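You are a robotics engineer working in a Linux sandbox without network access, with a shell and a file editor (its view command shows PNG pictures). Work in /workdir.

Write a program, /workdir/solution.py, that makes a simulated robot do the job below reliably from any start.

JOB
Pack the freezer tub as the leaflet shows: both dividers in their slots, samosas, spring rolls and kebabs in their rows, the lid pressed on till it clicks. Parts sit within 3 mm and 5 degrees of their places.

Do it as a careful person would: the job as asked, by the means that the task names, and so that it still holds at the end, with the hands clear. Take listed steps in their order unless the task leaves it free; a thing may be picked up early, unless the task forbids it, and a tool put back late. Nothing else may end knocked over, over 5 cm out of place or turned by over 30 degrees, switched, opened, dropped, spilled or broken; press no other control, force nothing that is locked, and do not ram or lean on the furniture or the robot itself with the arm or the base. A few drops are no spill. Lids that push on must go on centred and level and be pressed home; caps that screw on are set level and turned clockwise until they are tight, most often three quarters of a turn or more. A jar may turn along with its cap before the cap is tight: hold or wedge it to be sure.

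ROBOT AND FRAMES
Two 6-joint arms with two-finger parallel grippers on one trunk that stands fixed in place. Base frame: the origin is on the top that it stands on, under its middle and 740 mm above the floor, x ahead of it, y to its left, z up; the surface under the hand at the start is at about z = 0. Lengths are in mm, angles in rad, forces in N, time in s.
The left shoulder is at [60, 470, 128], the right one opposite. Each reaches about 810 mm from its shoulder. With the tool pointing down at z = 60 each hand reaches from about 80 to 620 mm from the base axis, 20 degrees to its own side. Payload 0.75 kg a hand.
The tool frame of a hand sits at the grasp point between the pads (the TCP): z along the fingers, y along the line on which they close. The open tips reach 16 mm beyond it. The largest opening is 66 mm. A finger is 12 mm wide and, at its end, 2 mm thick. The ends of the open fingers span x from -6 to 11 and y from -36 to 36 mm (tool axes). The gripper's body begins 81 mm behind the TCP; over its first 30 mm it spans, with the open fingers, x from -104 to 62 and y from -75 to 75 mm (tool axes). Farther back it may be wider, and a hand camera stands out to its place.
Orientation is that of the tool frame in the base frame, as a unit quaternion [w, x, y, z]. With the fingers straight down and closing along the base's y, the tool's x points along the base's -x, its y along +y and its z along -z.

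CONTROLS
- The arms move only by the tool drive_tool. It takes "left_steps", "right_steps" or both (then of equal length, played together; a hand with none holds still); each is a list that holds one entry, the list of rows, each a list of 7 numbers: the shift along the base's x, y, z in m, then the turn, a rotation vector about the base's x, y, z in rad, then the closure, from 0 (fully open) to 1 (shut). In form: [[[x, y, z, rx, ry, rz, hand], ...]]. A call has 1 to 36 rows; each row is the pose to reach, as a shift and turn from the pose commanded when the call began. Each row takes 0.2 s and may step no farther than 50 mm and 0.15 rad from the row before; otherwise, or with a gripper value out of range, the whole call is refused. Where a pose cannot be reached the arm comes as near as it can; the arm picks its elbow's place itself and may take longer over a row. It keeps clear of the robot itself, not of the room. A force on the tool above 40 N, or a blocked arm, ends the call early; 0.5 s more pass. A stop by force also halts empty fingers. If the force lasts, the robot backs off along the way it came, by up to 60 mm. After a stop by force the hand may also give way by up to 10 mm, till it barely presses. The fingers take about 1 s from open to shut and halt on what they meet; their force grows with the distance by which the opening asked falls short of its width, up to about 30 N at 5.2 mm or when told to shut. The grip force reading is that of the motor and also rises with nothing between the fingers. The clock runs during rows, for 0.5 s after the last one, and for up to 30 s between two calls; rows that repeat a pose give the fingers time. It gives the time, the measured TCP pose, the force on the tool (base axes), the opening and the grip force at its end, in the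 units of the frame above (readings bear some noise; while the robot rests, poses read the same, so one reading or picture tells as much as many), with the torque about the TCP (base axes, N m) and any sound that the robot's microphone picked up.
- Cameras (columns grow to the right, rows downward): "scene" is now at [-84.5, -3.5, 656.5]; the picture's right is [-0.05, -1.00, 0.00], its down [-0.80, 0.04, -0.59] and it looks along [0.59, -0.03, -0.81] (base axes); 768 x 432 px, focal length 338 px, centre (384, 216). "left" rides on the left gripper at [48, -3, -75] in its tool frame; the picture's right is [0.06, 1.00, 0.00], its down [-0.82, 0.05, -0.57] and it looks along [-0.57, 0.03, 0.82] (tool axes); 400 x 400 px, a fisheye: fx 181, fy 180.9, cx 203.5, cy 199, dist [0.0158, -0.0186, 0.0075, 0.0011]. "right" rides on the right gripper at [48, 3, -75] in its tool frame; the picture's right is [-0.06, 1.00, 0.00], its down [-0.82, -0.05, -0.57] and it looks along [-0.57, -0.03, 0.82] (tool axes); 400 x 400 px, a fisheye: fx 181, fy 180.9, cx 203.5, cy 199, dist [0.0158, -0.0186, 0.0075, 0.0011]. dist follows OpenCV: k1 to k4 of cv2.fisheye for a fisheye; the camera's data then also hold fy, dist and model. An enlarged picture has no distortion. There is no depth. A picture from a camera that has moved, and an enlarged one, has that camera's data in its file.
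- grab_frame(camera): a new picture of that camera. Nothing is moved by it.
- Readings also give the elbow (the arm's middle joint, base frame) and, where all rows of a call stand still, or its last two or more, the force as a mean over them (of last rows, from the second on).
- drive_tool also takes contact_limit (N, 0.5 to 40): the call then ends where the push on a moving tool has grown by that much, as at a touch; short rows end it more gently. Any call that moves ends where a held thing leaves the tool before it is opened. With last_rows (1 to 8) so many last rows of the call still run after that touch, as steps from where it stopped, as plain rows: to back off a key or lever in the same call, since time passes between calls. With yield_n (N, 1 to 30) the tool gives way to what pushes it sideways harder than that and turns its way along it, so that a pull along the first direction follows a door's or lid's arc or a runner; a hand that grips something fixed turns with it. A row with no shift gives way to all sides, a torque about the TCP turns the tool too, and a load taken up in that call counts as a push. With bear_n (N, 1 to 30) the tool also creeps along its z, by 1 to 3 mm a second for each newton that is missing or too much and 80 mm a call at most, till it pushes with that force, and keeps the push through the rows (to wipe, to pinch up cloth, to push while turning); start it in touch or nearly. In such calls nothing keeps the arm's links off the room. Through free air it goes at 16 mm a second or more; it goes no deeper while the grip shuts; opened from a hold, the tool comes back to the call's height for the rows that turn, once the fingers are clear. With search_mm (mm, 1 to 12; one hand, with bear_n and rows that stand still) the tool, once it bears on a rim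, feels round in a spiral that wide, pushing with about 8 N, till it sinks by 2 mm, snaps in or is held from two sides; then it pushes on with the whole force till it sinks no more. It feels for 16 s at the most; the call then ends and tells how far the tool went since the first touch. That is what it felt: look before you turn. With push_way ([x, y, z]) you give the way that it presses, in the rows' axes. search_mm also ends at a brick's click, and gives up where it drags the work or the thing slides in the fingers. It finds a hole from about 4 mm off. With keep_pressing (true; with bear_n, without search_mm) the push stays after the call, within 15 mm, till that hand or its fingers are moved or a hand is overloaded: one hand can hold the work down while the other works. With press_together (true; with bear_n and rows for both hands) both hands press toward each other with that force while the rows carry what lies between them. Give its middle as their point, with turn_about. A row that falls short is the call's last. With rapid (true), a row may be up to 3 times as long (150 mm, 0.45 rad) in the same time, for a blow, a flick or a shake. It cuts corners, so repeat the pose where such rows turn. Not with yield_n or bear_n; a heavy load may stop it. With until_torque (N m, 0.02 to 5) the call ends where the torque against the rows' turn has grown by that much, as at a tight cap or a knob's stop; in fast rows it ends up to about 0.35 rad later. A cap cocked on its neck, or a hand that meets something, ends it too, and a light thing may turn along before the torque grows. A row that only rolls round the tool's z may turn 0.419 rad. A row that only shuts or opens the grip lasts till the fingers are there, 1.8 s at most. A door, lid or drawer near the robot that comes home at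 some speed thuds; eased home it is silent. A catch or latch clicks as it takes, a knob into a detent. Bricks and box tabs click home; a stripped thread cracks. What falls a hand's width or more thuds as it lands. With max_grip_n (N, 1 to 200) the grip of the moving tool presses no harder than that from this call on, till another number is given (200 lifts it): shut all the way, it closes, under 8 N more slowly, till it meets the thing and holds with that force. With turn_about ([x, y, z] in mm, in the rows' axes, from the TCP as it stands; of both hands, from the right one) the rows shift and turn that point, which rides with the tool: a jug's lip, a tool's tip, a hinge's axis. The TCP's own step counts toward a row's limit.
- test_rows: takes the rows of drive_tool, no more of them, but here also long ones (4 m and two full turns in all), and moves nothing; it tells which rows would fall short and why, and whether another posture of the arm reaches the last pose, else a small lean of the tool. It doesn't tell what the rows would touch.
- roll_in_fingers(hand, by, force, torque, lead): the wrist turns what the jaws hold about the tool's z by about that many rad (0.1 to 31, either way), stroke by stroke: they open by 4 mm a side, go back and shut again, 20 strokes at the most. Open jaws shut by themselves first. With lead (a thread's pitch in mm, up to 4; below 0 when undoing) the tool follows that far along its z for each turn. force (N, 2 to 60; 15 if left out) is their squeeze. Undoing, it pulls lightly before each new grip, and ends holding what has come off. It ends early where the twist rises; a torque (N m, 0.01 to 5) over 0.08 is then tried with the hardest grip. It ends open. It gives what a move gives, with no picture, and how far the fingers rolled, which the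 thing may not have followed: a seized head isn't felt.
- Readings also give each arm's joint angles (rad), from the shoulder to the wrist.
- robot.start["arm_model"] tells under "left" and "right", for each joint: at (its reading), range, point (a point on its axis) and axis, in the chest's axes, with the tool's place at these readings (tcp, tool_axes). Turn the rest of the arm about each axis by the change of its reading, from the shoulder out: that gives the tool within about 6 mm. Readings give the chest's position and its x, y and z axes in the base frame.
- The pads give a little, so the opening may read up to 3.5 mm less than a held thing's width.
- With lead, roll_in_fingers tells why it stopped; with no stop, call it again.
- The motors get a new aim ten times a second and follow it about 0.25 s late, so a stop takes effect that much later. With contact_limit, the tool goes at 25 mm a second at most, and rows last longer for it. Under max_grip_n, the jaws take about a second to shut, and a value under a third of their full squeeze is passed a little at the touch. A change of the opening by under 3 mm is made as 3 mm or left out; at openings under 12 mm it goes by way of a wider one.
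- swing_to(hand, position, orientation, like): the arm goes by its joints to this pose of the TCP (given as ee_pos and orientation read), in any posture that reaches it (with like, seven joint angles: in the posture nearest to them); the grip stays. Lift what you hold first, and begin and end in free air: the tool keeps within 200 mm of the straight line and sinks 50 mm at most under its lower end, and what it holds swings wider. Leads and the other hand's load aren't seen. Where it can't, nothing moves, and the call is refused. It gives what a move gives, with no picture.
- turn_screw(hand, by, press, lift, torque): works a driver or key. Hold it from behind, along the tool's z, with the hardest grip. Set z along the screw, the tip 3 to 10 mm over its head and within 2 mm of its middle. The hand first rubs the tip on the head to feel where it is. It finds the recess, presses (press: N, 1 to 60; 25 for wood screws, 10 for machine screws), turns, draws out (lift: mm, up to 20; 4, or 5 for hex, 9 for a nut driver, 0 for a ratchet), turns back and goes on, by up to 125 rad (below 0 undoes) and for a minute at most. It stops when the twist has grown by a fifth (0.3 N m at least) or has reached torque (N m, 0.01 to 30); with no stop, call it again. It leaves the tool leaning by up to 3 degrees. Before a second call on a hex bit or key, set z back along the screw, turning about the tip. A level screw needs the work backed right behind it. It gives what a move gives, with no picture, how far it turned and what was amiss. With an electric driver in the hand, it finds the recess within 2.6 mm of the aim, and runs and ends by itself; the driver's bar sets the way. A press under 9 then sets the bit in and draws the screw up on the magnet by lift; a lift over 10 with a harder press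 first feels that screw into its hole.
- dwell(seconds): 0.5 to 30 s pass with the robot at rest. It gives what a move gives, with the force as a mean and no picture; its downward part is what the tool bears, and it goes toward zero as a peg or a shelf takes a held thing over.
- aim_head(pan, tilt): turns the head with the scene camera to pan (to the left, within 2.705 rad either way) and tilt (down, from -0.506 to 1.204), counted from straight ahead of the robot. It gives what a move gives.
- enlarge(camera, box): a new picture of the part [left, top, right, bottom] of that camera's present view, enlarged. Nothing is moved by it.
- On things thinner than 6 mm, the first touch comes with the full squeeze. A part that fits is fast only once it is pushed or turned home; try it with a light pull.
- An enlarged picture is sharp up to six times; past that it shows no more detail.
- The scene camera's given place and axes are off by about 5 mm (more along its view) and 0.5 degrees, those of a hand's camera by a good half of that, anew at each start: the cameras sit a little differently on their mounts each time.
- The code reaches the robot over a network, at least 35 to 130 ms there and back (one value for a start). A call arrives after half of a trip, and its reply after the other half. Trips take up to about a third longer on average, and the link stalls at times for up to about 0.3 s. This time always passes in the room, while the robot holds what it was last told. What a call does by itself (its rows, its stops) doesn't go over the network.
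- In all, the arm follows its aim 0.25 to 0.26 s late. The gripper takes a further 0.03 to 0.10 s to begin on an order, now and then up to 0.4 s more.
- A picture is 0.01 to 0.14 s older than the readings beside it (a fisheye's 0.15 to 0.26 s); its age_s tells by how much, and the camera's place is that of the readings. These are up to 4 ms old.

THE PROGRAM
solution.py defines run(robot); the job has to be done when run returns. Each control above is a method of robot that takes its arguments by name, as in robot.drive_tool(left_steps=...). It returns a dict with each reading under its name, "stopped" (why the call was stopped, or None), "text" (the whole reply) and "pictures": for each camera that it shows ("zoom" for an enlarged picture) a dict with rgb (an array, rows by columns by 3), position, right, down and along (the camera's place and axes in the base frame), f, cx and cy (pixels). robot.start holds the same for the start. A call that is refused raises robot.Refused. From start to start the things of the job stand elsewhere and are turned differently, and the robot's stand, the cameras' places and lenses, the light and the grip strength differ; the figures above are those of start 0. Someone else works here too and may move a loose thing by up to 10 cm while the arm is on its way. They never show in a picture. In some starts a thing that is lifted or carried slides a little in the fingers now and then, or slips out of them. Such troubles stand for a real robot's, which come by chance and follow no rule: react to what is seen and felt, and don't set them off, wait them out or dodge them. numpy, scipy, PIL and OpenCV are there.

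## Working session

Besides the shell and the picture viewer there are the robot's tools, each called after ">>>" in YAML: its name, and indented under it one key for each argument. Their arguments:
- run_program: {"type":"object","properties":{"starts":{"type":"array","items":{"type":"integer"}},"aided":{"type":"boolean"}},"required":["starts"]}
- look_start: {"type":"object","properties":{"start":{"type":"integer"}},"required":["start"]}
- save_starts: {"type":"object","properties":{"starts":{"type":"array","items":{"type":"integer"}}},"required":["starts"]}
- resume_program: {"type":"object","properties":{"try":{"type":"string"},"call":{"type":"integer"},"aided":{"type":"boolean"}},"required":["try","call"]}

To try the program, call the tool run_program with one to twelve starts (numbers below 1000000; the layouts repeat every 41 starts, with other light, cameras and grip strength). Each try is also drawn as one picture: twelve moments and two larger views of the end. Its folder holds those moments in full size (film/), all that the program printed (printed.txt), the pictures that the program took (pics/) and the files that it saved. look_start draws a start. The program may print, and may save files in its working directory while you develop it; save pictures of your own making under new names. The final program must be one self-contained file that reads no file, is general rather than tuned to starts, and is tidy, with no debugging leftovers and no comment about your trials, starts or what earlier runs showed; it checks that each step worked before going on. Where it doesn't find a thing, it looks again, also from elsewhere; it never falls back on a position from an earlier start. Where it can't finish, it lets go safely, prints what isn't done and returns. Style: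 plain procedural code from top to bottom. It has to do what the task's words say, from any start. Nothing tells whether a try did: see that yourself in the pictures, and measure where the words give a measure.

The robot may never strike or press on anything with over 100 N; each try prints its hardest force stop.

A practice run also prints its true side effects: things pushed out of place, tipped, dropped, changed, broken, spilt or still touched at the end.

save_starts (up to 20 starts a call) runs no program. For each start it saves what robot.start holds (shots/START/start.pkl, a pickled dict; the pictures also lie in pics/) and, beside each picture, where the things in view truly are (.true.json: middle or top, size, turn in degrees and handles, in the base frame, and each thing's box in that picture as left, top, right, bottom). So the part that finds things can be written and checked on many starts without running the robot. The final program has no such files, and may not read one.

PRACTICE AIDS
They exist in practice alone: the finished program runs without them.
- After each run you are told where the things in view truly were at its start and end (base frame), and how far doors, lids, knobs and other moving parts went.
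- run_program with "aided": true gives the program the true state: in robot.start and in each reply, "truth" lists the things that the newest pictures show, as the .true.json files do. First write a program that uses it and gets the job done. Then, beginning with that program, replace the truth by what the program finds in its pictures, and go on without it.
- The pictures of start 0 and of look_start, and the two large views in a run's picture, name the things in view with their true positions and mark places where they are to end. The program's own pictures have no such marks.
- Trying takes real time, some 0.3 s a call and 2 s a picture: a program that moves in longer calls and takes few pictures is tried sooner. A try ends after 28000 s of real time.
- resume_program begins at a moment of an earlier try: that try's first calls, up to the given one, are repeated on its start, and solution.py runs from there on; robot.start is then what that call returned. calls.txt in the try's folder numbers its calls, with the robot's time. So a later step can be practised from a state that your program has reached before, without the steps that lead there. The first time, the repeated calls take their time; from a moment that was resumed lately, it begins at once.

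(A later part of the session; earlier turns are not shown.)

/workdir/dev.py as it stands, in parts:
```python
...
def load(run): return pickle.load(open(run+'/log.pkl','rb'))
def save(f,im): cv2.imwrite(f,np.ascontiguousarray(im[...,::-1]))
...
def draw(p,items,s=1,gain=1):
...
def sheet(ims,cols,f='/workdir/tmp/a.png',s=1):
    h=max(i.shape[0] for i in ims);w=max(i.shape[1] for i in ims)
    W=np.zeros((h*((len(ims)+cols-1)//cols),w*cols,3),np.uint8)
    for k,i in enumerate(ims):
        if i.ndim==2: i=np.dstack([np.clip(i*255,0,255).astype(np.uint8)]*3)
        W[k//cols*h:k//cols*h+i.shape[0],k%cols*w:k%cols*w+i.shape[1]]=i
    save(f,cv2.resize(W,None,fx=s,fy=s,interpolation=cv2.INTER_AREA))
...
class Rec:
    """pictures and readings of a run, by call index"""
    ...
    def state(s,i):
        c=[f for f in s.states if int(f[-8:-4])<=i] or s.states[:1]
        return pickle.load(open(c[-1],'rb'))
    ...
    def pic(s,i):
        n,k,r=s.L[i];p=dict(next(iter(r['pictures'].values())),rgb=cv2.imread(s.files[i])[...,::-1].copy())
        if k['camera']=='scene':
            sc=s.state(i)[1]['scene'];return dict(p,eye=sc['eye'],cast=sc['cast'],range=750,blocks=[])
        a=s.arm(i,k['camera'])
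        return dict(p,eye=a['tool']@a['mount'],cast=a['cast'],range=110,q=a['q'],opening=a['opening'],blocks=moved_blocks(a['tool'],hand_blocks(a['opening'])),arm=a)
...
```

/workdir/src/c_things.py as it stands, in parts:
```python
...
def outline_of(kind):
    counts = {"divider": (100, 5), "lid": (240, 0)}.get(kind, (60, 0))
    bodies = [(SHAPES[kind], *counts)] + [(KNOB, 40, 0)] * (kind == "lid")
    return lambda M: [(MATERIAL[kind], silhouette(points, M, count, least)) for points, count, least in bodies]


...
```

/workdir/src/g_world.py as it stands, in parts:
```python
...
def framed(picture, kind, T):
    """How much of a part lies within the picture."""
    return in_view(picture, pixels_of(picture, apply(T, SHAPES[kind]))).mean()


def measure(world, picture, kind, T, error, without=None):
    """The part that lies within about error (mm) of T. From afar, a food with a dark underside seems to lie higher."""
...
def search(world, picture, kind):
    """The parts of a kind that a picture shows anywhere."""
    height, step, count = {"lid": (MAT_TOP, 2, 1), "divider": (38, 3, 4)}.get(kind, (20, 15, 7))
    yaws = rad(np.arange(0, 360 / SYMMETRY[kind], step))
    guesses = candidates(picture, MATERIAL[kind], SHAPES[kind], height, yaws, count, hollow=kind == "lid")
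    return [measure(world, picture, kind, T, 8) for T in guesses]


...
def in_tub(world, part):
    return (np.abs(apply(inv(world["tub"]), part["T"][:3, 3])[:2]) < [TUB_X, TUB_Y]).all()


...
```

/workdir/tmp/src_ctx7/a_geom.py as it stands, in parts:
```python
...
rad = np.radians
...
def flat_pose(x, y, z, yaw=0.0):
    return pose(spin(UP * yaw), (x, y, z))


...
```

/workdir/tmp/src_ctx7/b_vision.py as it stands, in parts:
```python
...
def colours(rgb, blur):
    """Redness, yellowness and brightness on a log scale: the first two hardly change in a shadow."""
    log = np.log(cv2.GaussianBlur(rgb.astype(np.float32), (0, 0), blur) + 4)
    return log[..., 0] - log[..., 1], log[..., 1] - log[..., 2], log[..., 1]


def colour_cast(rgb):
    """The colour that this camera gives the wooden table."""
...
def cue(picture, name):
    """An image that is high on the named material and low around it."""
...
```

View /workdir/runs/035_start140/film.png

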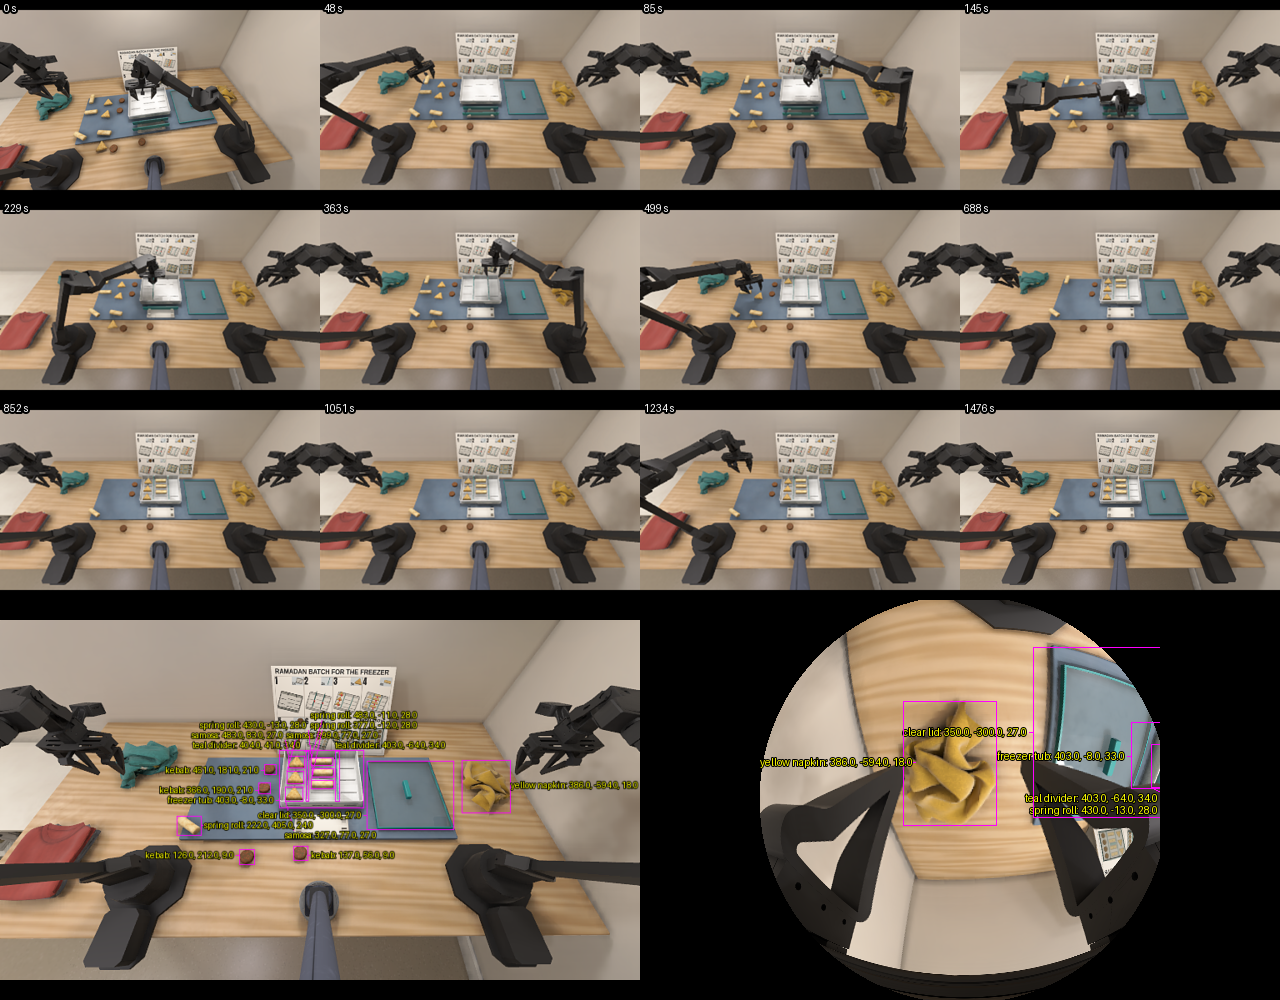

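```bash
cd /workdir && cat dev.py t58.py tap.py ed.py; ls runs/035_start140 | head -20; ls runs/035_start140/pics | wc -l
```

```text
import pickle,glob,sys,time
import numpy as np
np.set_printoptions(precision=2,suppress=True,linewidth=170)
for f in sorted(glob.glob('/workdir/src/[a-z]_*.py')): exec(compile(open(f).read(),f,'exec'))
def load(run): return pickle.load(open(run+'/log.pkl','rb'))
def save(f,im): cv2.imwrite(f,np.ascontiguousarray(im[...,::-1]))
def given(c):
    u,_,v=np.linalg.svd(np.c_[c['right'],c['down'],c['along']]);return pose(u@v,c['position'])
def draw(p,items,s=1,gain=1):
    im=cv2.resize(np.clip(p['rgb']*float(gain),0,255).astype(np.uint8),None,fx=s,fy=s,interpolation=cv2.INTER_CUBIC)
    for outline,T in items:
        M=inv(p['eye'])@T
        for name,e in outline(M):
            P=apply(T,e[:,:3]);h=hidden(p['eye'][:3,3],P,p['blocks'],1)
            for q,hh in zip(pixels_of(p,P),h):
                if abs(q).max()<3000: cv2.circle(im,tuple(int(v) for v in((q+.5)*s-.5).round()),1,(0,0,255) if hh else (255,0,0),-1)
    return im
def sheet(ims,cols,f='/workdir/tmp/a.png',s=1):
    h=max(i.shape[0] for i in ims);w=max(i.shape[1] for i in ims)
    W=np.zeros((h*((len(ims)+cols-1)//cols),w*cols,3),np.uint8)
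    for k,i in enumerate(ims):
        if i.ndim==2: i=np.dstack([np.clip(i*255,0,255).astype(np.uint8)]*3)
        W[k//cols*h:k//cols*h+i.shape[0],k%cols*w:k%cols*w+i.shape[1]]=i
    save(f,cv2.resize(W,None,fx=s,fy=s,interpolation=cv2.INTER_AREA))
def last(start=None): return sorted(glob.glob('/workdir/runs/*_start%s'%('*' if start is None else start)))[-1]
exec(open('/workdir/cmp.py').read())
class Fake:
    def __init__(s,r):
        s.L=load(r);s.r=r;s.files=sorted(f for f in glob.glob(r+'/pics/*.png') if '/000_' not in f)
        s.P=[dict(next(iter(x['pictures'].values())),rgb=cv2.imread(f)[...,::-1].copy()) for (n,k,x),f in zip([l for l in s.L[1:] if l[2].get('pictures')],s.files)]
    def aim_head(s,**k): pass
    def grab_frame(s,**k): return {'pictures':{'scene':s.P[2]}}
    def enlarge(s,camera,box):
        c=[(np.abs(np.array(k['box'])-box).sum(),i) for i,k in enumerate([l[1] for l in s.L[1:] if l[2].get('pictures')]) if k.get('camera')=='scene' and 'box' in k]
        return {'pictures':{'zoom':s.P[min(c)[1]]}}
class Rec:
    """pictures and readings of a run, by call index"""
    def __init__(s,r):
        s.r=r;s.L=load(r);fs=sorted(f for f in glob.glob(r+'/pics/*.png') if '/000_' not in f)
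        fs.sort(key=lambda f:int(f.split('/')[-1].split('_')[0]))
        s.files=dict(zip([i for i,l in enumerate(s.L) if i and l[2].get('pictures')],fs))
        s.states=sorted(glob.glob(r+'/state*.pkl'))
        s.notes=[(int(l[:4]),l[4:].strip()) for l in open(r+'/notes.txt') if l[:4].strip().isdigit()]
    def state(s,i):
        c=[f for f in s.states if int(f[-8:-4])<=i] or s.states[:1]
        return pickle.load(open(c[-1],'rb'))
    def arm(s,i,name):
        a=[a for a in s.state(i)[0] if a['name']==name][0]
        take_reading(a,[l[2] for l in s.L[:i+1] if name+'_joint angles' in l[2]][-1]);return a
    def pic(s,i):
        n,k,r=s.L[i];p=dict(next(iter(r['pictures'].values())),rgb=cv2.imread(s.files[i])[...,::-1].copy())
        if k['camera']=='scene':
            sc=s.state(i)[1]['scene'];return dict(p,eye=sc['eye'],cast=sc['cast'],range=750,blocks=[])
        a=s.arm(i,k['camera'])
        return dict(p,eye=a['tool']@a['mount'],cast=a['cast'],range=110,q=a['q'],opening=a['opening'],blocks=moved_blocks(a['tool'],hand_blocks(a['opening'])),arm=a)
    def calls(s,word): return [i for i,t in s.notes if t.startswith(word)]
# the tub as the scene camera last saw it, with the program's belief
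from dev import *
ims=[]
for a in sys.argv[2:]:
    st,_,i=a.partition(':');R=Rec('runs/%s_start%s'%(sys.argv[1],st));i=int(i or R.states[-1][-8:-4]);arms,w=R.state(i)
    j=[k for k in sorted(R.files) if k<=i and R.L[k][1]['camera']=='scene'][-3]
    ims.append(draw(R.pic(j),[(outline_of(x['kind']),x['T']) for x in w['parts'] if x['kind'] in FOODS]))
sheet(ims,2)


# ---- development only
import pickle,time,traceback
DEG=np.array([1,1,1,57.3,57.3,57.3])
np.set_printoptions(precision=1,suppress=True,linewidth=170)
def note(*a):
    with open('notes.txt','a') as f: print('%4d'%(len(TAP.log)-1),*[round(float(v),2) if isinstance(v,(float,np.floating)) else v for v in a],file=f)
def show(name,p,kind,T):
    im=np.ascontiguousarray(p['rgb']).copy()
    outline=tub_outline if kind=='tub' else outline_of(kind)
    for _,e in outline(inv(p['eye'])@T):
        P=apply(T,e[:,:3]);h=hidden(p['eye'][:3,3],P,p['blocks'],1)
        for q,hh in zip(pixels_of(p,P),h):
            if abs(q).max()<3000: cv2.circle(im,tuple(int(v) for v in q.round()),1,(0,0,255) if hh else (255,0,0),-1)
    cv2.imwrite('v%04d_%s.jpg'%(len(TAP.log)-1,name),im[...,::-1])
def keep(*a):
    thin=lambda d:{k:v for k,v in d.items() if not(isinstance(v,np.ndarray) and v.size>5000 and k!='rgb')}
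    arms,world=a
    arms=[dict(x,lens=dict(thin(x['lens']),rgb=np.zeros((400,400,0))),reply=TAP.thin(x['reply'])) for x in arms]
    pickle.dump((arms,dict(world,scene=dict(thin(world['scene']),rgb=np.zeros((432,768,0))))),open('state%04d.pkl'%(len(TAP.log)-1),'wb'))
class Tap:
    def __init__(s,robot): s.r=robot;s.start=robot.start;s.Refused=robot.Refused;s.log=[('start',{},s.thin(robot.start))];s.truth=robot.start.get('truth');s.n=0
    def thin(s,r): return dict(r,pictures={k:{a:b for a,b in v.items() if a!='rgb'} for k,v in r.get('pictures',{}).items()})
    def __getattr__(s,name):
        def call(**kw):
            try: r=getattr(s.r,name)(**kw)
            except s.Refused as e:
                s.log.append((name,kw,{'refused':str(e)}));raise
            s.log.append((name,kw,s.thin(r)))
            if r.get('truth'): s.truth=r['truth']
            if r.get('pictures'): s.n+=1
            if r.get('stopped'): note('   STOPPED',r['stopped'][:110])
            for k in r:
                if k=='heard' and r[k]: note('   SOUND',r[k])
            return r
        return call
_run=run
def run(robot):
    global TAP
    TAP=Tap(robot)
    try: _run(TAP)
    except Exception: print(traceback.format_exc()[-1200:])
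    finally: pickle.dump(TAP.log,open('log.pkl','wb'));print('calls',len(TAP.log),'pics',TAP.n,'cpu',round(time.process_time()))


INJ={'left':0,'rows':None}
CONFIG=dict(drop={},stop=99)
def stop_here(number): return number>CONFIG['stop']
def inject(move,world):
    """let the part fall after a random number of rows"""
    kind=move['part']['kind']
    if 'rng' not in INJ: INJ['rng']=np.random.default_rng(int(abs(sum(TAP.start['left_joint angles'])*1e4+TAP.start['head pan, tilt'][0]*1e5))+CONFIG.get('seed',0));INJ['n']={}
    n=INJ['n'][kind]=INJ['n'].get(kind,0)+1
    INJ['rows']=None
    if n in CONFIG['drop'].get(kind,()): INJ['rows']=int(INJ['rng'].integers(*CONFIG.get('rows',(3,26))));INJ['arm']=move['arm']
    if INJ['rows'] is not None and CONFIG.get('over'):
        INJ['rows']=None;arm=move['arm'];g=INJ['rng']
        if 'aside' in move and move['part'].get('known'):
            CONFIG['drop'][kind]=tuple(k+1 if k>=n else k for k in CONFIG['drop'][kind]);return
        spot=apply(world['tub'],[g.uniform(-125,105),g.uniform(-140,140),g.uniform(75,110)])
        follow(TAP,arm,straight(arm,raised(arm['tool'],45)))
        travel(TAP,arm,within_reach(arm,pose(arm['tool'][:3,:3],spot),590));INJ['rows']=0
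_send=send
def send(robot,arm,commands,**options):
    if INJ['rows'] is not None and arm is INJ['arm']:
        if len(commands)<=INJ['rows']: INJ['rows']-=len(commands)
        else:
            k,INJ['rows']=INJ['rows'],None
            c=arm['closure']
            if k: _send(robot,arm,commands[:k],**options)
            arm['closure']=max(0,1-(arm['opening']+9)/66);_send(robot,arm,[arm['command']]*4)
            arm['closure']=c;_send(robot,arm,[arm['command']]*4)
            arm['stopped']='the held thing left the tool';note('   DROPPED',arm['tool'][:3,3],arm['opening'])
            return False
    return _send(robot,arm,commands,**options)
_holders=holders
def holders(world):
    return [({},0) if n in CONFIG.get('skip',()) else h for n,h in enumerate(_holders(world))]
def sub(f,a,b,n=1):
    f='/workdir/src/'+f if not f.startswith('/') else f
    s=open(f).read();assert s.count(a)==n,(f,a,s.count(a));open(f,'w').write(s.replace(a,b))
def cut(f,a,b,new):
    """replace from the start of a up to (not including) b"""
    f='/workdir/src/'+f if not f.startswith('/') else f
    s=open(f).read();assert s.count(a)==1,(f,a,s.count(a));i=s.index(a);j=s.index(b,i+1) if b else len(s);open(f,'w').write(s[:i]+new+s[j:])
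calls.txt
film
film.png
log.pkl
notes.txt
pics
printed.txt
solution.py
state0074.pkl
state0108.pkl
state0170.pkl
state0212.pkl
state0236.pkl
state0263.pkl
state0287.pkl
state0316.pkl
state0344.pkl
state0375.pkl
state0403.pkl
state0431.pkl
604
```

```bash
cd /workdir && cat > t61.py <<'EOF'
from dev import *
R=Rec('runs/035_start140')
for f in R.states:
    arms,w=pickle.load(open(f,'rb'))
    print(f[-8:-4],[(p['kind'][:2],p['T'][:3,3].round().tolist(),round(p['share'],2),int(bool(p.get('known')))) for p in w['parts'] if p['kind']=='spring roll' and not in_tub(w,p)], 'mat',w['mat'][:3,3].round(1))
i=462;arms,w=R.state(i);p=R.pic(461)
T=flat_pose(222,405,24,rad(-122))
T[:2,3]+=(w['tub'][:2,3]-[403,-8])
m=measure(w,p,'spring roll',T,4);print(m['share'],m['T'][:3,3],framed(p,'spring roll',m['T']),R.L[461][1])
p=R.pic(460);print(R.L[460][1]) 
p=R.pic(461) if framed(R.pic(461),'spring roll',T)>0.5 else p
m=measure(w,p,'spring roll',T,4);print(m['share'],m['T'][:3,3],framed(p,'spring roll',m['T']))
print([(s['T'][:3,3].round().tolist(),round(s['share'],2)) for s in search(w,p,'spring roll')])
sheet([draw(p,[(outline_of('spring roll'),m['T'])]),cue(p,'pastry')],2)
EOF
python t61.py
```

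```text
0074 [('sp', [500.0, 400.0, 23.0], np.float64(1.0), 0), ('sp', [381.0, 381.0, 23.0], np.float64(1.0), 0), ('sp', [219.0, 272.0, 23.0], np.float64(0.92), 0), ('sp', [466.0, -564.0, 11.0], np.float64(0.52), 0)] mat [351.7   3.7   0. ]
0108 [('sp', [500.0, 400.0, 23.0], np.float64(1.0), 0), ('sp', [381.0, 381.0, 23.0], np.float64(0.98), 0), ('sp', [219.0, 272.0, 23.0], np.float64(0.98), 0), ('sp', [466.0, -564.0, 11.0], np.float64(0.52), 0)] mat [351.7   3.7   0. ]
0170 [('sp', [500.0, 400.0, 23.0], np.float64(1.0), 0), ('sp', [381.0, 381.0, 23.0], np.float64(1.0), 0), ('sp', [220.0, 272.0, 23.0], np.float64(0.97), 0), ('sp', [466.0, -564.0, 11.0], np.float64(0.52), 0)] mat [351.7   3.7   0. ]
0212 [('sp', [500.0, 400.0, 23.0], np.float64(1.0), 0), ('sp', [381.0, 381.0, 23.0], np.float64(1.0), 0), ('sp', [219.0, 272.0, 23.0], np.float64(0.98), 0), ('sp', [466.0, -564.0, 11.0], np.float64(0.52), 0)] mat [351.7   3.7   0. ]
0236 [('sp', [500.0, 400.0, 23.0], np.float64(1.0), 0), ('sp', [381.0, 381.0, 23.0], np.float64(1.0), 0), ('sp', [219.0, 272.0, 23.0], np.float64(0.95), 0), ('sp', [466.0, -564.0, 11.0], np.float64(0.52), 0)] mat [351.7   3.7   0. ]
0263 [('sp', [500.0, 400.0, 23.0], np.float64(1.0), 0), ('sp', [381.0, 381.0, 23.0], np.float64(1.0), 0), ('sp', [219.0, 272.0, 23.0], np.float64(0.97), 0), ('sp', [466.0, -564.0, 11.0], np.float64(0.52), 0)] mat [351.7   3.7   0. ]
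0287 [('sp', [500.0, 400.0, 23.0], np.float64(1.0), 0), ('sp', [381.0, 381.0, 23.0], np.float64(1.0), 0), ('sp', [219.0, 272.0, 23.0], np.float64(0.97), 0)] mat [351.7   3.7   0. ]
0316 [('sp', [500.0, 400.0, 23.0], np.float64(1.0), 0), ('sp', [381.0, 381.0, 23.0], np.float64(1.0), 0), ('sp', [219.0, 272.0, 23.0], np.float64(0.98), 0), ('sp', [466.0, -564.0, 11.0], np.float64(0.53), 0)] mat [351.7   3.7   0. ]
0344 [('sp', [500.0, 400.0, 23.0], np.float64(1.0), 0), ('sp', [381.0, 381.0, 23.0], np.float64(1.0), 0), ('sp', [219.0, 272.0, 23.0], np.float64(0.98), 0), ('sp', [466.0, -564.0, 11.0], np.float64(0.53), 0)] mat [351.7   3.7   0. ]
0375 [('sp', [500.0, 400.0, 23.0], np.float64(1.0), 0), ('sp', [381.0, 381.0, 23.0], np.float64(1.0), 0), ('sp', [466.0, -564.0, 11.0], np.float64(0.52), 0)] mat [351.7   3.7   0. ]
0403 [('sp', [500.0, 400.0, 23.0], np.float64(1.0), 0), ('sp', [466.0, -564.0, 11.0], np.float64(0.53), 0)] mat [351.7   3.7   0. ]
0431 [('sp', [466.0, -564.0, 11.0], np.float64(0.53), 0)] mat [351.7   3.7   0. ]
0462 [('sp', [466.0, -564.0, 11.0], np.float64(0.53), 0)] mat [351.7   3.7   0. ]
0514 [] mat [351.7   3.7   0. ]
0564 [] mat [351.7   3.7   0. ]
0614 [('sp', [466.0, -564.0, 11.0], np.float64(0.52), 0)] mat [351.7   3.7   0. ]
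0666 [] mat [351.7   3.7   0. ]
0716 [] mat [351.7   3.7   0. ]
0766 [] mat [351.7   3.7   0. ]
0816 [] mat [351.7   3.7   0. ]
0865 [('sp', [222.0, 408.0, 27.0], np.float64(0.97), 1)] mat [351.7   3.7   0. ]
0.9 [222.61 409.79  23.37] 1.0 {'camera': 'scene', 'box': [151, 138, 459, 335]}
{'camera': 'scene', 'box': [323, 149, 447, 232]}
0.9 [222.61 409.79  23.37] 1.0
[([487.0, -6.0, 27.0], np.float64(0.1)), ([497.0, 79.0, 27.0], np.float64(0.35)), ([433.0, -9.0, 27.0], np.float64(0.43)), ([399.0, 85.0, 27.0], np.float64(0.08)), ([471.0, 104.0, 27.0], np.float64(0.14)), ([321.0, 96.0, 27.0], np.float64(0.43)), ([380.0, -9.0, 27.0], np.float64(0.0))]
```

View /workdir/tmp/a.png

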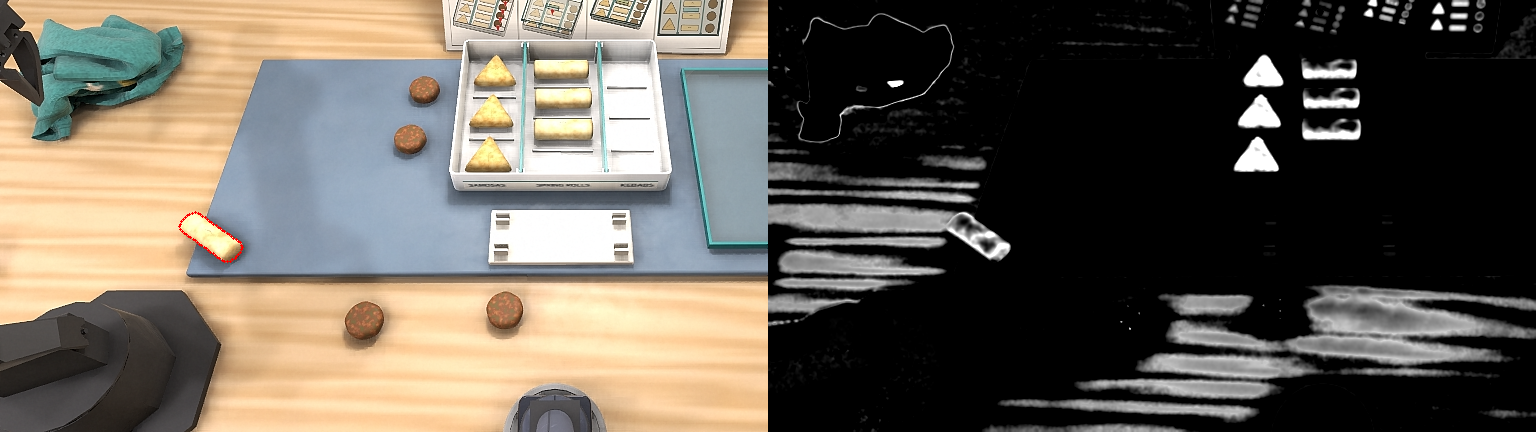

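```bash
cd /workdir && nproc && ls shots | wc -l && ls shots | tr '\n' ' ' && cat > t62.py <<'EOF'
from dev import *
import os
rows=[]
for r in sorted(glob.glob('runs/0*_start*')):
    fs=sorted(glob.glob(r+'/pics/*_zoom.png'),key=lambda f:int(os.path.basename(f).split('_')[0]))
    if len(fs)<8: continue
    import json
    for f in fs[:8]:
        im=cv2.imread(f)[...,::-1]
        if im.shape[1]>600: break
    rows.append((r[5:],(im[...,0]>=253).mean(),(im[...,1]>=253).mean(),np.median(im[...,0])))
seen={}
for r,a,b,m in rows: seen[r.split('start')[1]]=(r,a,b,m)
for r,a,b,m in sorted(seen.values(),key=lambda v:-v[1])[:16]: print(r,round(a,3),round(b,3),m)
print(len(seen))
R=Rec('runs/035_start140');p=R.pic(461);print(p['cast'])
for name,(x,y) in dict(roll=(205,232),roll2=(222,243),roll3=(232,252),wood=(100,218),wood2=(100,240),wood3=(600,315),wood4=(400,370),sam=(490,115),tub=(625,120),tubroll=(560,98)).items(): print(name,p['rgb'][y-1:y+2,x-1:x+2].mean((0,1)).round())
EOF
python t62.py
```

```text
2
20
0 1 10 11 12 13 14 15 16 17 18 19 2 3 4 5 6 7 8 9 035_start140 0.274 0.072 212.0
035_start137 0.099 0.044 200.0
028_start43 0.048 0.024 170.0
030_start50 0.046 0.032 175.0
027_start57 0.03 0.026 173.0
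032_start89 0.03 0.001 157.0
025_start7 0.021 0.01 156.0
029_start53 0.016 0.009 157.0
020_start10 0.013 0.0 172.0
030_start49 0.011 0.003 171.0
032_start92 0.009 0.0 157.0
031_start82 0.008 0.003 164.0
030_start45 0.004 0.001 155.0
020_start2 0.003 0.001 134.0
025_start9 0.003 0.039 165.0
030_start48 0.003 0.001 162.0
59
[0.2  0.29]
roll [255. 253. 189.]
roll2 [255. 255. 210.]
roll3 [175. 138.  89.]
wood [254. 230. 184.]
wood2 [255. 229. 183.]
wood3 [255. 246. 201.]
wood4 [255. 220. 169.]
sam [253. 245. 155.]
tub [218. 218. 217.]
tubroll [255. 253. 200.]
```

>>> save_starts:
  starts: [164,165,166,167,168,169,170,171,172,173,174,175,176,177,178,179,180,181,182,183]

```text
shots/164: start.pkl, pics/000_scene.true.json, pics/000_right.true.json, pics/000_left.true.json
shots/165: start.pkl, pics/000_scene.true.json, pics/000_right.true.json, pics/000_left.true.json
shots/166: start.pkl, pics/000_scene.true.json, pics/000_right.true.json, pics/000_left.true.json
shots/167: start.pkl, pics/000_scene.true.json, pics/000_right.true.json, pics/000_left.true.json
shots/168: start.pkl, pics/000_scene.true.json, pics/000_right.true.json, pics/000_left.true.json
shots/169: start.pkl, pics/000_scene.true.json, pics/000_right.true.json, pics/000_left.true.json
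shots/170: start.pkl, pics/000_scene.true.json, pics/000_right.true.json, pics/000_left.true.json
shots/171: start.pkl, pics/000_scene.true.json, pics/000_right.true.json, pics/000_left.true.json
shots/172: start.pkl, pics/000_scene.true.json, pics/000_right.true.json, pics/000_left.true.json
shots/173: start.pkl, pics/000_scene.true.json, pics/000_right.true.json, pics/000_left.true.json
shots/174: start.pkl, pics/000_scene.true.json, pics/000_right.true.json, pics/000_left.true.json
shots/175: start.pkl, pics/000_scene.true.json, pics/000_right.true.json, pics/000_left.true.json
shots/176: start.pkl, pics/000_scene.true.json, pics/000_right.true.json, pics/000_left.true.json
shots/177: start.pkl, pics/000_scene.true.json, pics/000_right.true.json, pics/000_left.true.json
shots/178: start.pkl, pics/000_scene.true.json, pics/000_right.true.json, pics/000_left.true.json
shots/179: start.pkl, pics/000_scene.true.json, pics/000_right.true.json, pics/000_left.true.json
shots/180: start.pkl, pics/000_scene.true.json, pics/000_right.true.json, pics/000_left.true.json
shots/181: start.pkl, pics/000_scene.true.json, pics/000_right.true.json, pics/000_left.true.json
shots/182: start.pkl, pics/000_scene.true.json, pics/000_right.true.json, pics/000_left.true.json
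shots/183: start.pkl, pics/000_scene.true.json, pics/000_right.true.json, pics/000_left.true.json
```

>>> save_starts:
  starts: [205,206,207,208,209,210,211,212,213,214,215,216,217,218,219,220,221,222,223,224]

```text
shots/205: start.pkl, pics/000_scene.true.json, pics/000_right.true.json, pics/000_left.true.json
shots/206: start.pkl, pics/000_scene.true.json, pics/000_right.true.json, pics/000_left.true.json
shots/207: start.pkl, pics/000_scene.true.json, pics/000_right.true.json, pics/000_left.true.json
shots/208: start.pkl, pics/000_scene.true.json, pics/000_right.true.json, pics/000_left.true.json
shots/209: start.pkl, pics/000_scene.true.json, pics/000_right.true.json, pics/000_left.true.json
shots/210: start.pkl, pics/000_scene.true.json, pics/000_right.true.json, pics/000_left.true.json
shots/211: start.pkl, pics/000_scene.true.json, pics/000_right.true.json, pics/000_left.true.json
shots/212: start.pkl, pics/000_scene.true.json, pics/000_right.true.json, pics/000_left.true.json
shots/213: start.pkl, pics/000_scene.true.json, pics/000_right.true.json, pics/000_left.true.json
shots/214: start.pkl, pics/000_scene.true.json, pics/000_right.true.json, pics/000_left.true.json
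shots/215: start.pkl, pics/000_scene.true.json, pics/000_right.true.json, pics/000_left.true.json
shots/216: start.pkl, pics/000_scene.true.json, pics/000_right.true.json, pics/000_left.true.json
shots/217: start.pkl, pics/000_scene.true.json, pics/000_right.true.json, pics/000_left.true.json
shots/218: start.pkl, pics/000_scene.true.json, pics/000_right.true.json, pics/000_left.true.json
shots/219: start.pkl, pics/000_scene.true.json, pics/000_right.true.json, pics/000_left.true.json
shots/220: start.pkl, pics/000_scene.true.json, pics/000_right.true.json, pics/000_left.true.json
shots/221: start.pkl, pics/000_scene.true.json, pics/000_right.true.json, pics/000_left.true.json
shots/222: start.pkl, pics/000_scene.true.json, pics/000_right.true.json, pics/000_left.true.json
shots/223: start.pkl, pics/000_scene.true.json, pics/000_right.true.json, pics/000_left.true.json
shots/224: start.pkl, pics/000_scene.true.json, pics/000_right.true.json, pics/000_left.true.json
```

>>> save_starts:
  starts: [246,247,248,249,250,251,252,253,254,255,256,257,258,259,260,261,262,263,264,265]

```text
shots/246: start.pkl, pics/000_scene.true.json, pics/000_right.true.json, pics/000_left.true.json
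shots/247: start.pkl, pics/000_scene.true.json, pics/000_right.true.json, pics/000_left.true.json
shots/248: start.pkl, pics/000_scene.true.json, pics/000_right.true.json, pics/000_left.true.json
shots/249: start.pkl, pics/000_scene.true.json, pics/000_right.true.json, pics/000_left.true.json
shots/250: start.pkl, pics/000_scene.true.json, pics/000_right.true.json, pics/000_left.true.json
shots/251: start.pkl, pics/000_scene.true.json, pics/000_right.true.json, pics/000_left.true.json
shots/252: start.pkl, pics/000_scene.true.json, pics/000_right.true.json, pics/000_left.true.json
shots/253: start.pkl, pics/000_scene.true.json, pics/000_right.true.json, pics/000_left.true.json
shots/254: start.pkl, pics/000_scene.true.json, pics/000_right.true.json, pics/000_left.true.json
shots/255: start.pkl, pics/000_scene.true.json, pics/000_right.true.json, pics/000_left.true.json
shots/256: start.pkl, pics/000_scene.true.json, pics/000_right.true.json, pics/000_left.true.json
shots/257: start.pkl, pics/000_scene.true.json, pics/000_right.true.json, pics/000_left.true.json
shots/258: start.pkl, pics/000_scene.true.json, pics/000_right.true.json, pics/000_left.true.json
shots/259: start.pkl, pics/000_scene.true.json, pics/000_right.true.json, pics/000_left.true.json
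shots/260: start.pkl, pics/000_scene.true.json, pics/000_right.true.json, pics/000_left.true.json
shots/261: start.pkl, pics/000_scene.true.json, pics/000_right.true.json, pics/000_left.true.json
shots/262: start.pkl, pics/000_scene.true.json, pics/000_right.true.json, pics/000_left.true.json
shots/263: start.pkl, pics/000_scene.true.json, pics/000_right.true.json, pics/000_left.true.json
shots/264: start.pkl, pics/000_scene.true.json, pics/000_right.true.json, pics/000_left.true.json
shots/265: start.pkl, pics/000_scene.true.json, pics/000_right.true.json, pics/000_left.true.json
```

```bash
ls /workdir/shots | wc -l
```

```text
80
```

>>> save_starts:
  starts: [287,288,289,290,291,292,293,294,295,296,297,298,299,300,301,302,303,304,305,306]

```text
shots/287: start.pkl, pics/000_scene.true.json, pics/000_right.true.json, pics/000_left.true.json
shots/288: start.pkl, pics/000_scene.true.json, pics/000_right.true.json, pics/000_left.true.json
shots/289: start.pkl, pics/000_scene.true.json, pics/000_right.true.json, pics/000_left.true.json
shots/290: start.pkl, pics/000_scene.true.json, pics/000_right.true.json, pics/000_left.true.json
shots/291: start.pkl, pics/000_scene.true.json, pics/000_right.true.json, pics/000_left.true.json
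shots/292: start.pkl, pics/000_scene.true.json, pics/000_right.true.json, pics/000_left.true.json
shots/293: start.pkl, pics/000_scene.true.json, pics/000_right.true.json, pics/000_left.true.json
shots/294: start.pkl, pics/000_scene.true.json, pics/000_right.true.json, pics/000_left.true.json
shots/295: start.pkl, pics/000_scene.true.json, pics/000_right.true.json, pics/000_left.true.json
shots/296: start.pkl, pics/000_scene.true.json, pics/000_right.true.json, pics/000_left.true.json
shots/297: start.pkl, pics/000_scene.true.json, pics/000_right.true.json, pics/000_left.true.json
shots/298: start.pkl, pics/000_scene.true.json, pics/000_right.true.json, pics/000_left.true.json
shots/299: start.pkl, pics/000_scene.true.json, pics/000_right.true.json, pics/000_left.true.json
shots/300: start.pkl, pics/000_scene.true.json, pics/000_right.true.json, pics/000_left.true.json
shots/301: start.pkl, pics/000_scene.true.json, pics/000_right.true.json, pics/000_left.true.json
shots/302: start.pkl, pics/000_scene.true.json, pics/000_right.true.json, pics/000_left.true.json
shots/303: start.pkl, pics/000_scene.true.json, pics/000_right.true.json, pics/000_left.true.json
shots/304: start.pkl, pics/000_scene.true.json, pics/000_right.true.json, pics/000_left.true.json
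shots/305: start.pkl, pics/000_scene.true.json, pics/000_right.true.json, pics/000_left.true.json
shots/306: start.pkl, pics/000_scene.true.json, pics/000_right.true.json, pics/000_left.true.json
```

>>> save_starts:
  starts: [328,329,330,331,332,333,334,335,336,337,338,339,340,341,342,343,344,345,346,347]

```text
shots/328: start.pkl, pics/000_scene.true.json, pics/000_right.true.json, pics/000_left.true.json
shots/329: start.pkl, pics/000_scene.true.json, pics/000_right.true.json, pics/000_left.true.json
shots/330: start.pkl, pics/000_scene.true.json, pics/000_right.true.json, pics/000_left.true.json
shots/331: start.pkl, pics/000_scene.true.json, pics/000_right.true.json, pics/000_left.true.json
shots/332: start.pkl, pics/000_scene.true.json, pics/000_right.true.json, pics/000_left.true.json
shots/333: start.pkl, pics/000_scene.true.json, pics/000_right.true.json, pics/000_left.true.json
shots/334: start.pkl, pics/000_scene.true.json, pics/000_right.true.json, pics/000_left.true.json
shots/335: start.pkl, pics/000_scene.true.json, pics/000_right.true.json, pics/000_left.true.json
shots/336: start.pkl, pics/000_scene.true.json, pics/000_right.true.json, pics/000_left.true.json
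shots/337: start.pkl, pics/000_scene.true.json, pics/000_right.true.json, pics/000_left.true.json
shots/338: start.pkl, pics/000_scene.true.json, pics/000_right.true.json, pics/000_left.true.json
shots/339: start.pkl, pics/000_scene.true.json, pics/000_right.true.json, pics/000_left.true.json
shots/340: start.pkl, pics/000_scene.true.json, pics/000_right.true.json, pics/000_left.true.json
shots/341: start.pkl, pics/000_scene.true.json, pics/000_right.true.json, pics/000_left.true.json
shots/342: start.pkl, pics/000_scene.true.json, pics/000_right.true.json, pics/000_left.true.json
shots/343: start.pkl, pics/000_scene.true.json, pics/000_right.true.json, pics/000_left.true.json
shots/344: start.pkl, pics/000_scene.true.json, pics/000_right.true.json, pics/000_left.true.json
shots/345: start.pkl, pics/000_scene.true.json, pics/000_right.true.json, pics/000_left.true.json
shots/346: start.pkl, pics/000_scene.true.json, pics/000_right.true.json, pics/000_left.true.json
shots/347: start.pkl, pics/000_scene.true.json, pics/000_right.true.json, pics/000_left.true.json
```

>>> save_starts:
  starts: [369,370,371,372,373,374,375,376,377,378,379,380,381,382,383,384,385,386,387,388]

```text
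shots/369: start.pkl, pics/000_scene.true.json, pics/000_right.true.json, pics/000_left.true.json
shots/370: start.pkl, pics/000_scene.true.json, pics/000_right.true.json, pics/000_left.true.json
shots/371: start.pkl, pics/000_scene.true.json, pics/000_right.true.json, pics/000_left.true.json
shots/372: start.pkl, pics/000_scene.true.json, pics/000_right.true.json, pics/000_left.true.json
shots/373: start.pkl, pics/000_scene.true.json, pics/000_right.true.json, pics/000_left.true.json
shots/374: start.pkl, pics/000_scene.true.json, pics/000_right.true.json, pics/000_left.true.json
shots/375: start.pkl, pics/000_scene.true.json, pics/000_right.true.json, pics/000_left.true.json
shots/376: start.pkl, pics/000_scene.true.json, pics/000_right.true.json, pics/000_left.true.json
shots/377: start.pkl, pics/000_scene.true.json, pics/000_right.true.json, pics/000_left.true.json
shots/378: start.pkl, pics/000_scene.true.json, pics/000_right.true.json, pics/000_left.true.json
shots/379: start.pkl, pics/000_scene.true.json, pics/000_right.true.json, pics/000_left.true.json
shots/380: start.pkl, pics/000_scene.true.json, pics/000_right.true.json, pics/000_left.true.json
shots/381: start.pkl, pics/000_scene.true.json, pics/000_right.true.json, pics/000_left.true.json
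shots/382: start.pkl, pics/000_scene.true.json, pics/000_right.true.json, pics/000_left.true.json
shots/383: start.pkl, pics/000_scene.true.json, pics/000_right.true.json, pics/000_left.true.json
shots/384: start.pkl, pics/000_scene.true.json, pics/000_right.true.json, pics/000_left.true.json
shots/385: start.pkl, pics/000_scene.true.json, pics/000_right.true.json, pics/000_left.true.json
shots/386: start.pkl, pics/000_scene.true.json, pics/000_right.true.json, pics/000_left.true.json
shots/387: start.pkl, pics/000_scene.true.json, pics/000_right.true.json, pics/000_left.true.json
shots/388: start.pkl, pics/000_scene.true.json, pics/000_right.true.json, pics/000_left.true.json
```

>>> save_starts:
  starts: [410,411,412,413,414,415,416,417,418,419,420,421,422,423,424,425,426,427,428,429]

```text
shots/410: start.pkl, pics/000_scene.true.json, pics/000_right.true.json, pics/000_left.true.json
shots/411: start.pkl, pics/000_scene.true.json, pics/000_right.true.json, pics/000_left.true.json
shots/412: start.pkl, pics/000_scene.true.json, pics/000_right.true.json, pics/000_left.true.json
shots/413: start.pkl, pics/000_scene.true.json, pics/000_right.true.json, pics/000_left.true.json
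shots/414: start.pkl, pics/000_scene.true.json, pics/000_right.true.json, pics/000_left.true.json
shots/415: start.pkl, pics/000_scene.true.json, pics/000_right.true.json, pics/000_left.true.json
shots/416: start.pkl, pics/000_scene.true.json, pics/000_right.true.json, pics/000_left.true.json
shots/417: start.pkl, pics/000_scene.true.json, pics/000_right.true.json, pics/000_left.true.json
shots/418: start.pkl, pics/000_scene.true.json, pics/000_right.true.json, pics/000_left.true.json
shots/419: start.pkl, pics/000_scene.true.json, pics/000_right.true.json, pics/000_left.true.json
shots/420: start.pkl, pics/000_scene.true.json, pics/000_right.true.json, pics/000_left.true.json
shots/421: start.pkl, pics/000_scene.true.json, pics/000_right.true.json, pics/000_left.true.json
shots/422: start.pkl, pics/000_scene.true.json, pics/000_right.true.json, pics/000_left.true.json
shots/423: start.pkl, pics/000_scene.true.json, pics/000_right.true.json, pics/000_left.true.json
shots/424: start.pkl, pics/000_scene.true.json, pics/000_right.true.json, pics/000_left.true.json
shots/425: start.pkl, pics/000_scene.true.json, pics/000_right.true.json, pics/000_left.true.json
shots/426: start.pkl, pics/000_scene.true.json, pics/000_right.true.json, pics/000_left.true.json
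shots/427: start.pkl, pics/000_scene.true.json, pics/000_right.true.json, pics/000_left.true.json
shots/428: start.pkl, pics/000_scene.true.json, pics/000_right.true.json, pics/000_left.true.json
shots/429: start.pkl, pics/000_scene.true.json, pics/000_right.true.json, pics/000_left.true.json
```

```bash
cd /workdir && cat > t63.py <<'EOF'
from dev import *
import os
rows=[]
ds=[(d.split('/')[1],d) for d in glob.glob('shots/*')]+[(r.split('start')[1],r) for r in glob.glob('runs/03[125]_start*')]
for n,d in ds:
    row=[int(n)]
    for cam in ('scene','left','right'):
        f=d+'/pics/000_%s.png'%cam
        if not os.path.exists(f): break
        im=cv2.imread(f)[...,::-1]
        c=im[130:400,100:670] if cam=='scene' else im[40:200,80:320]
        cast=colour_cast(np.ascontiguousarray(c));red,yel,light=colours(np.ascontiguousarray(c),1.5)
        wood=(np.hypot(red-cast[0],yel-cast[1])<0.12)&(light>3.8)
        g=c[...,1].astype(np.float32);noise=np.median(np.abs(g-cv2.GaussianBlur(g,(0,0),1))[wood]) if wood.any() else 0
        row+=[(c[...,0]>=253).mean(),np.median(c[...,1][wood]) if wood.any() else 0,*cast,noise]
    else: rows.append(row)
A=np.array(rows);np.save('tmp/light.npy',A);print(len(A))
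for k,cam in enumerate(('scene','left','right')):
    for j,name in enumerate(('clip','wood','red','yellow','noise')):
        v=A[:,1+5*k+j];o=np.argsort(v)
        print(cam,name,np.percentile(v,[0,5,50,95,100]),'low',A[o[:4],0].astype(int),'high',A[o[::-1][:6],0].astype(int))
EOF
python t63.py
```

```text
185
scene clip [0.   0.   0.   0.03 0.29] low [219 417 256 165] high [370 140 137 376 218 264]
scene wood [108.  112.  132.  156.8 214. ] low [346  86  86 371] high [370 140 137 264 376 218]
scene red [0.14 0.16 0.21 0.26 0.31] low [423 208   9 370] high [371 296 255 410  10 125]
scene yellow [0.25 0.28 0.33 0.39 0.42] low [335 334 344 209] high [371 382 343 165 332  11]
scene noise [0.72 0.89 1.25 1.69 2.38] low [417 377 420 175] high [370 261 373 252 224  88]
left clip [0.   0.   0.   0.12 0.31] low [256 417 251 248] high [304  93  93 258 261 416]
left wood [ 94. 137. 165. 198. 214.] low [336 419  14 213] high [ 93  93  15 304 257 416]
left red [0.07 0.14 0.2  0.25 0.3 ] low [179 224 334 212] high [387 123 213 378 221  16]
left yellow [0.2  0.25 0.32 0.38 0.4 ] low [287 334 212 224] high [123 417 337 251 382 213]
left noise [0.67 0.9  1.28 1.69 1.99] low [419   8 213 171] high [426  13 369 429 304 175]
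right clip [0.   0.   0.   0.14 0.31] low [  3 417 251 248] high [211 172 425 289 217  86]
right wood [ 93.  117.2 147.  184.8 205. ] low [378 130   5 171] high [289 172 140 218 211 217]
right red [0.06 0.15 0.21 0.27 0.31] low [140 343 219 424] high [209 378 413 255 180 291]
right yellow [0.13 0.29 0.35 0.4  0.45] low [343 140 219 256] high [413 165 304  12 251  86]
right noise [0.63 0.68 1.05 1.49 1.73] low [370 334 123 165] high [413 179 388  19  86  86]
```

```bash
cd /workdir && python - <<'EOF'
from dev import *
A=np.load('tmp/light.npy')
for n in (370,140,137,376,218,264,346,371,304,211,172,343): print(A[A[:,0]==n][0])
ims=[]
for n in (370,376,371):
    im=cv2.imread('shots/%d/pics/000_scene.png'%n)[...,::-1].copy()
    p=dict(rgb=im,cast=colour_cast(im[130:400,100:670].copy()),f=338,range=750)
    ims+= [im[100:400,150:650],cue(p,'pastry')[100:400,150:650],cue(p,'meat')[100:400,150:650]]
sheet(ims,3)
EOF
```

```text
[370.     0.29 214.     0.14   0.28   2.38   0.   165.     0.14   0.26   1.58   0.   127.     0.18   0.31   0.63]
[140.     0.11 183.     0.2    0.29   1.69   0.02 188.     0.19   0.27   1.31   0.02 200.     0.06   0.18   1.11]
[137.     0.05 170.     0.22   0.38   1.43   0.02 192.     0.16   0.31   1.51   0.01 161.     0.2    0.37   1.07]
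[376.     0.04 169.     0.2    0.36   1.61   0.1  197.     0.18   0.32   1.42   0.   137.     0.22   0.37   0.85]
[218.     0.04 167.     0.22   0.36   1.46   0.02 183.     0.22   0.34   1.14   0.15 199.     0.21   0.36   1.01]
[264.     0.03 170.     0.19   0.32   1.57   0.01 178.     0.19   0.33   1.3    0.01 138.     0.25   0.39   1.17]
[346.     0.   108.     0.22   0.32   1.16   0.   137.     0.21   0.3    0.9    0.01 128.     0.25   0.36   0.93]
[371.     0.   110.     0.31   0.42   1.47   0.   142.     0.24   0.38   0.94   0.   117.     0.27   0.4    1.37]
[304.     0.   137.     0.24   0.38   1.46   0.31 206.     0.19   0.27   1.75   0.01 153.     0.27   0.42   0.84]
[211.     0.   148.     0.18   0.32   1.08   0.12 193.     0.23   0.34   1.52   0.31 197.     0.27   0.39   0.98]
[172.     0.03 162.     0.25   0.34   1.35   0.02 186.     0.21   0.31   1.34   0.29 204.     0.24   0.38   1.15]
[343.     0.   116.     0.25   0.4    0.86   0.   135.     0.19   0.38   1.44   0.05 173.     0.06   0.13   1.04]
```

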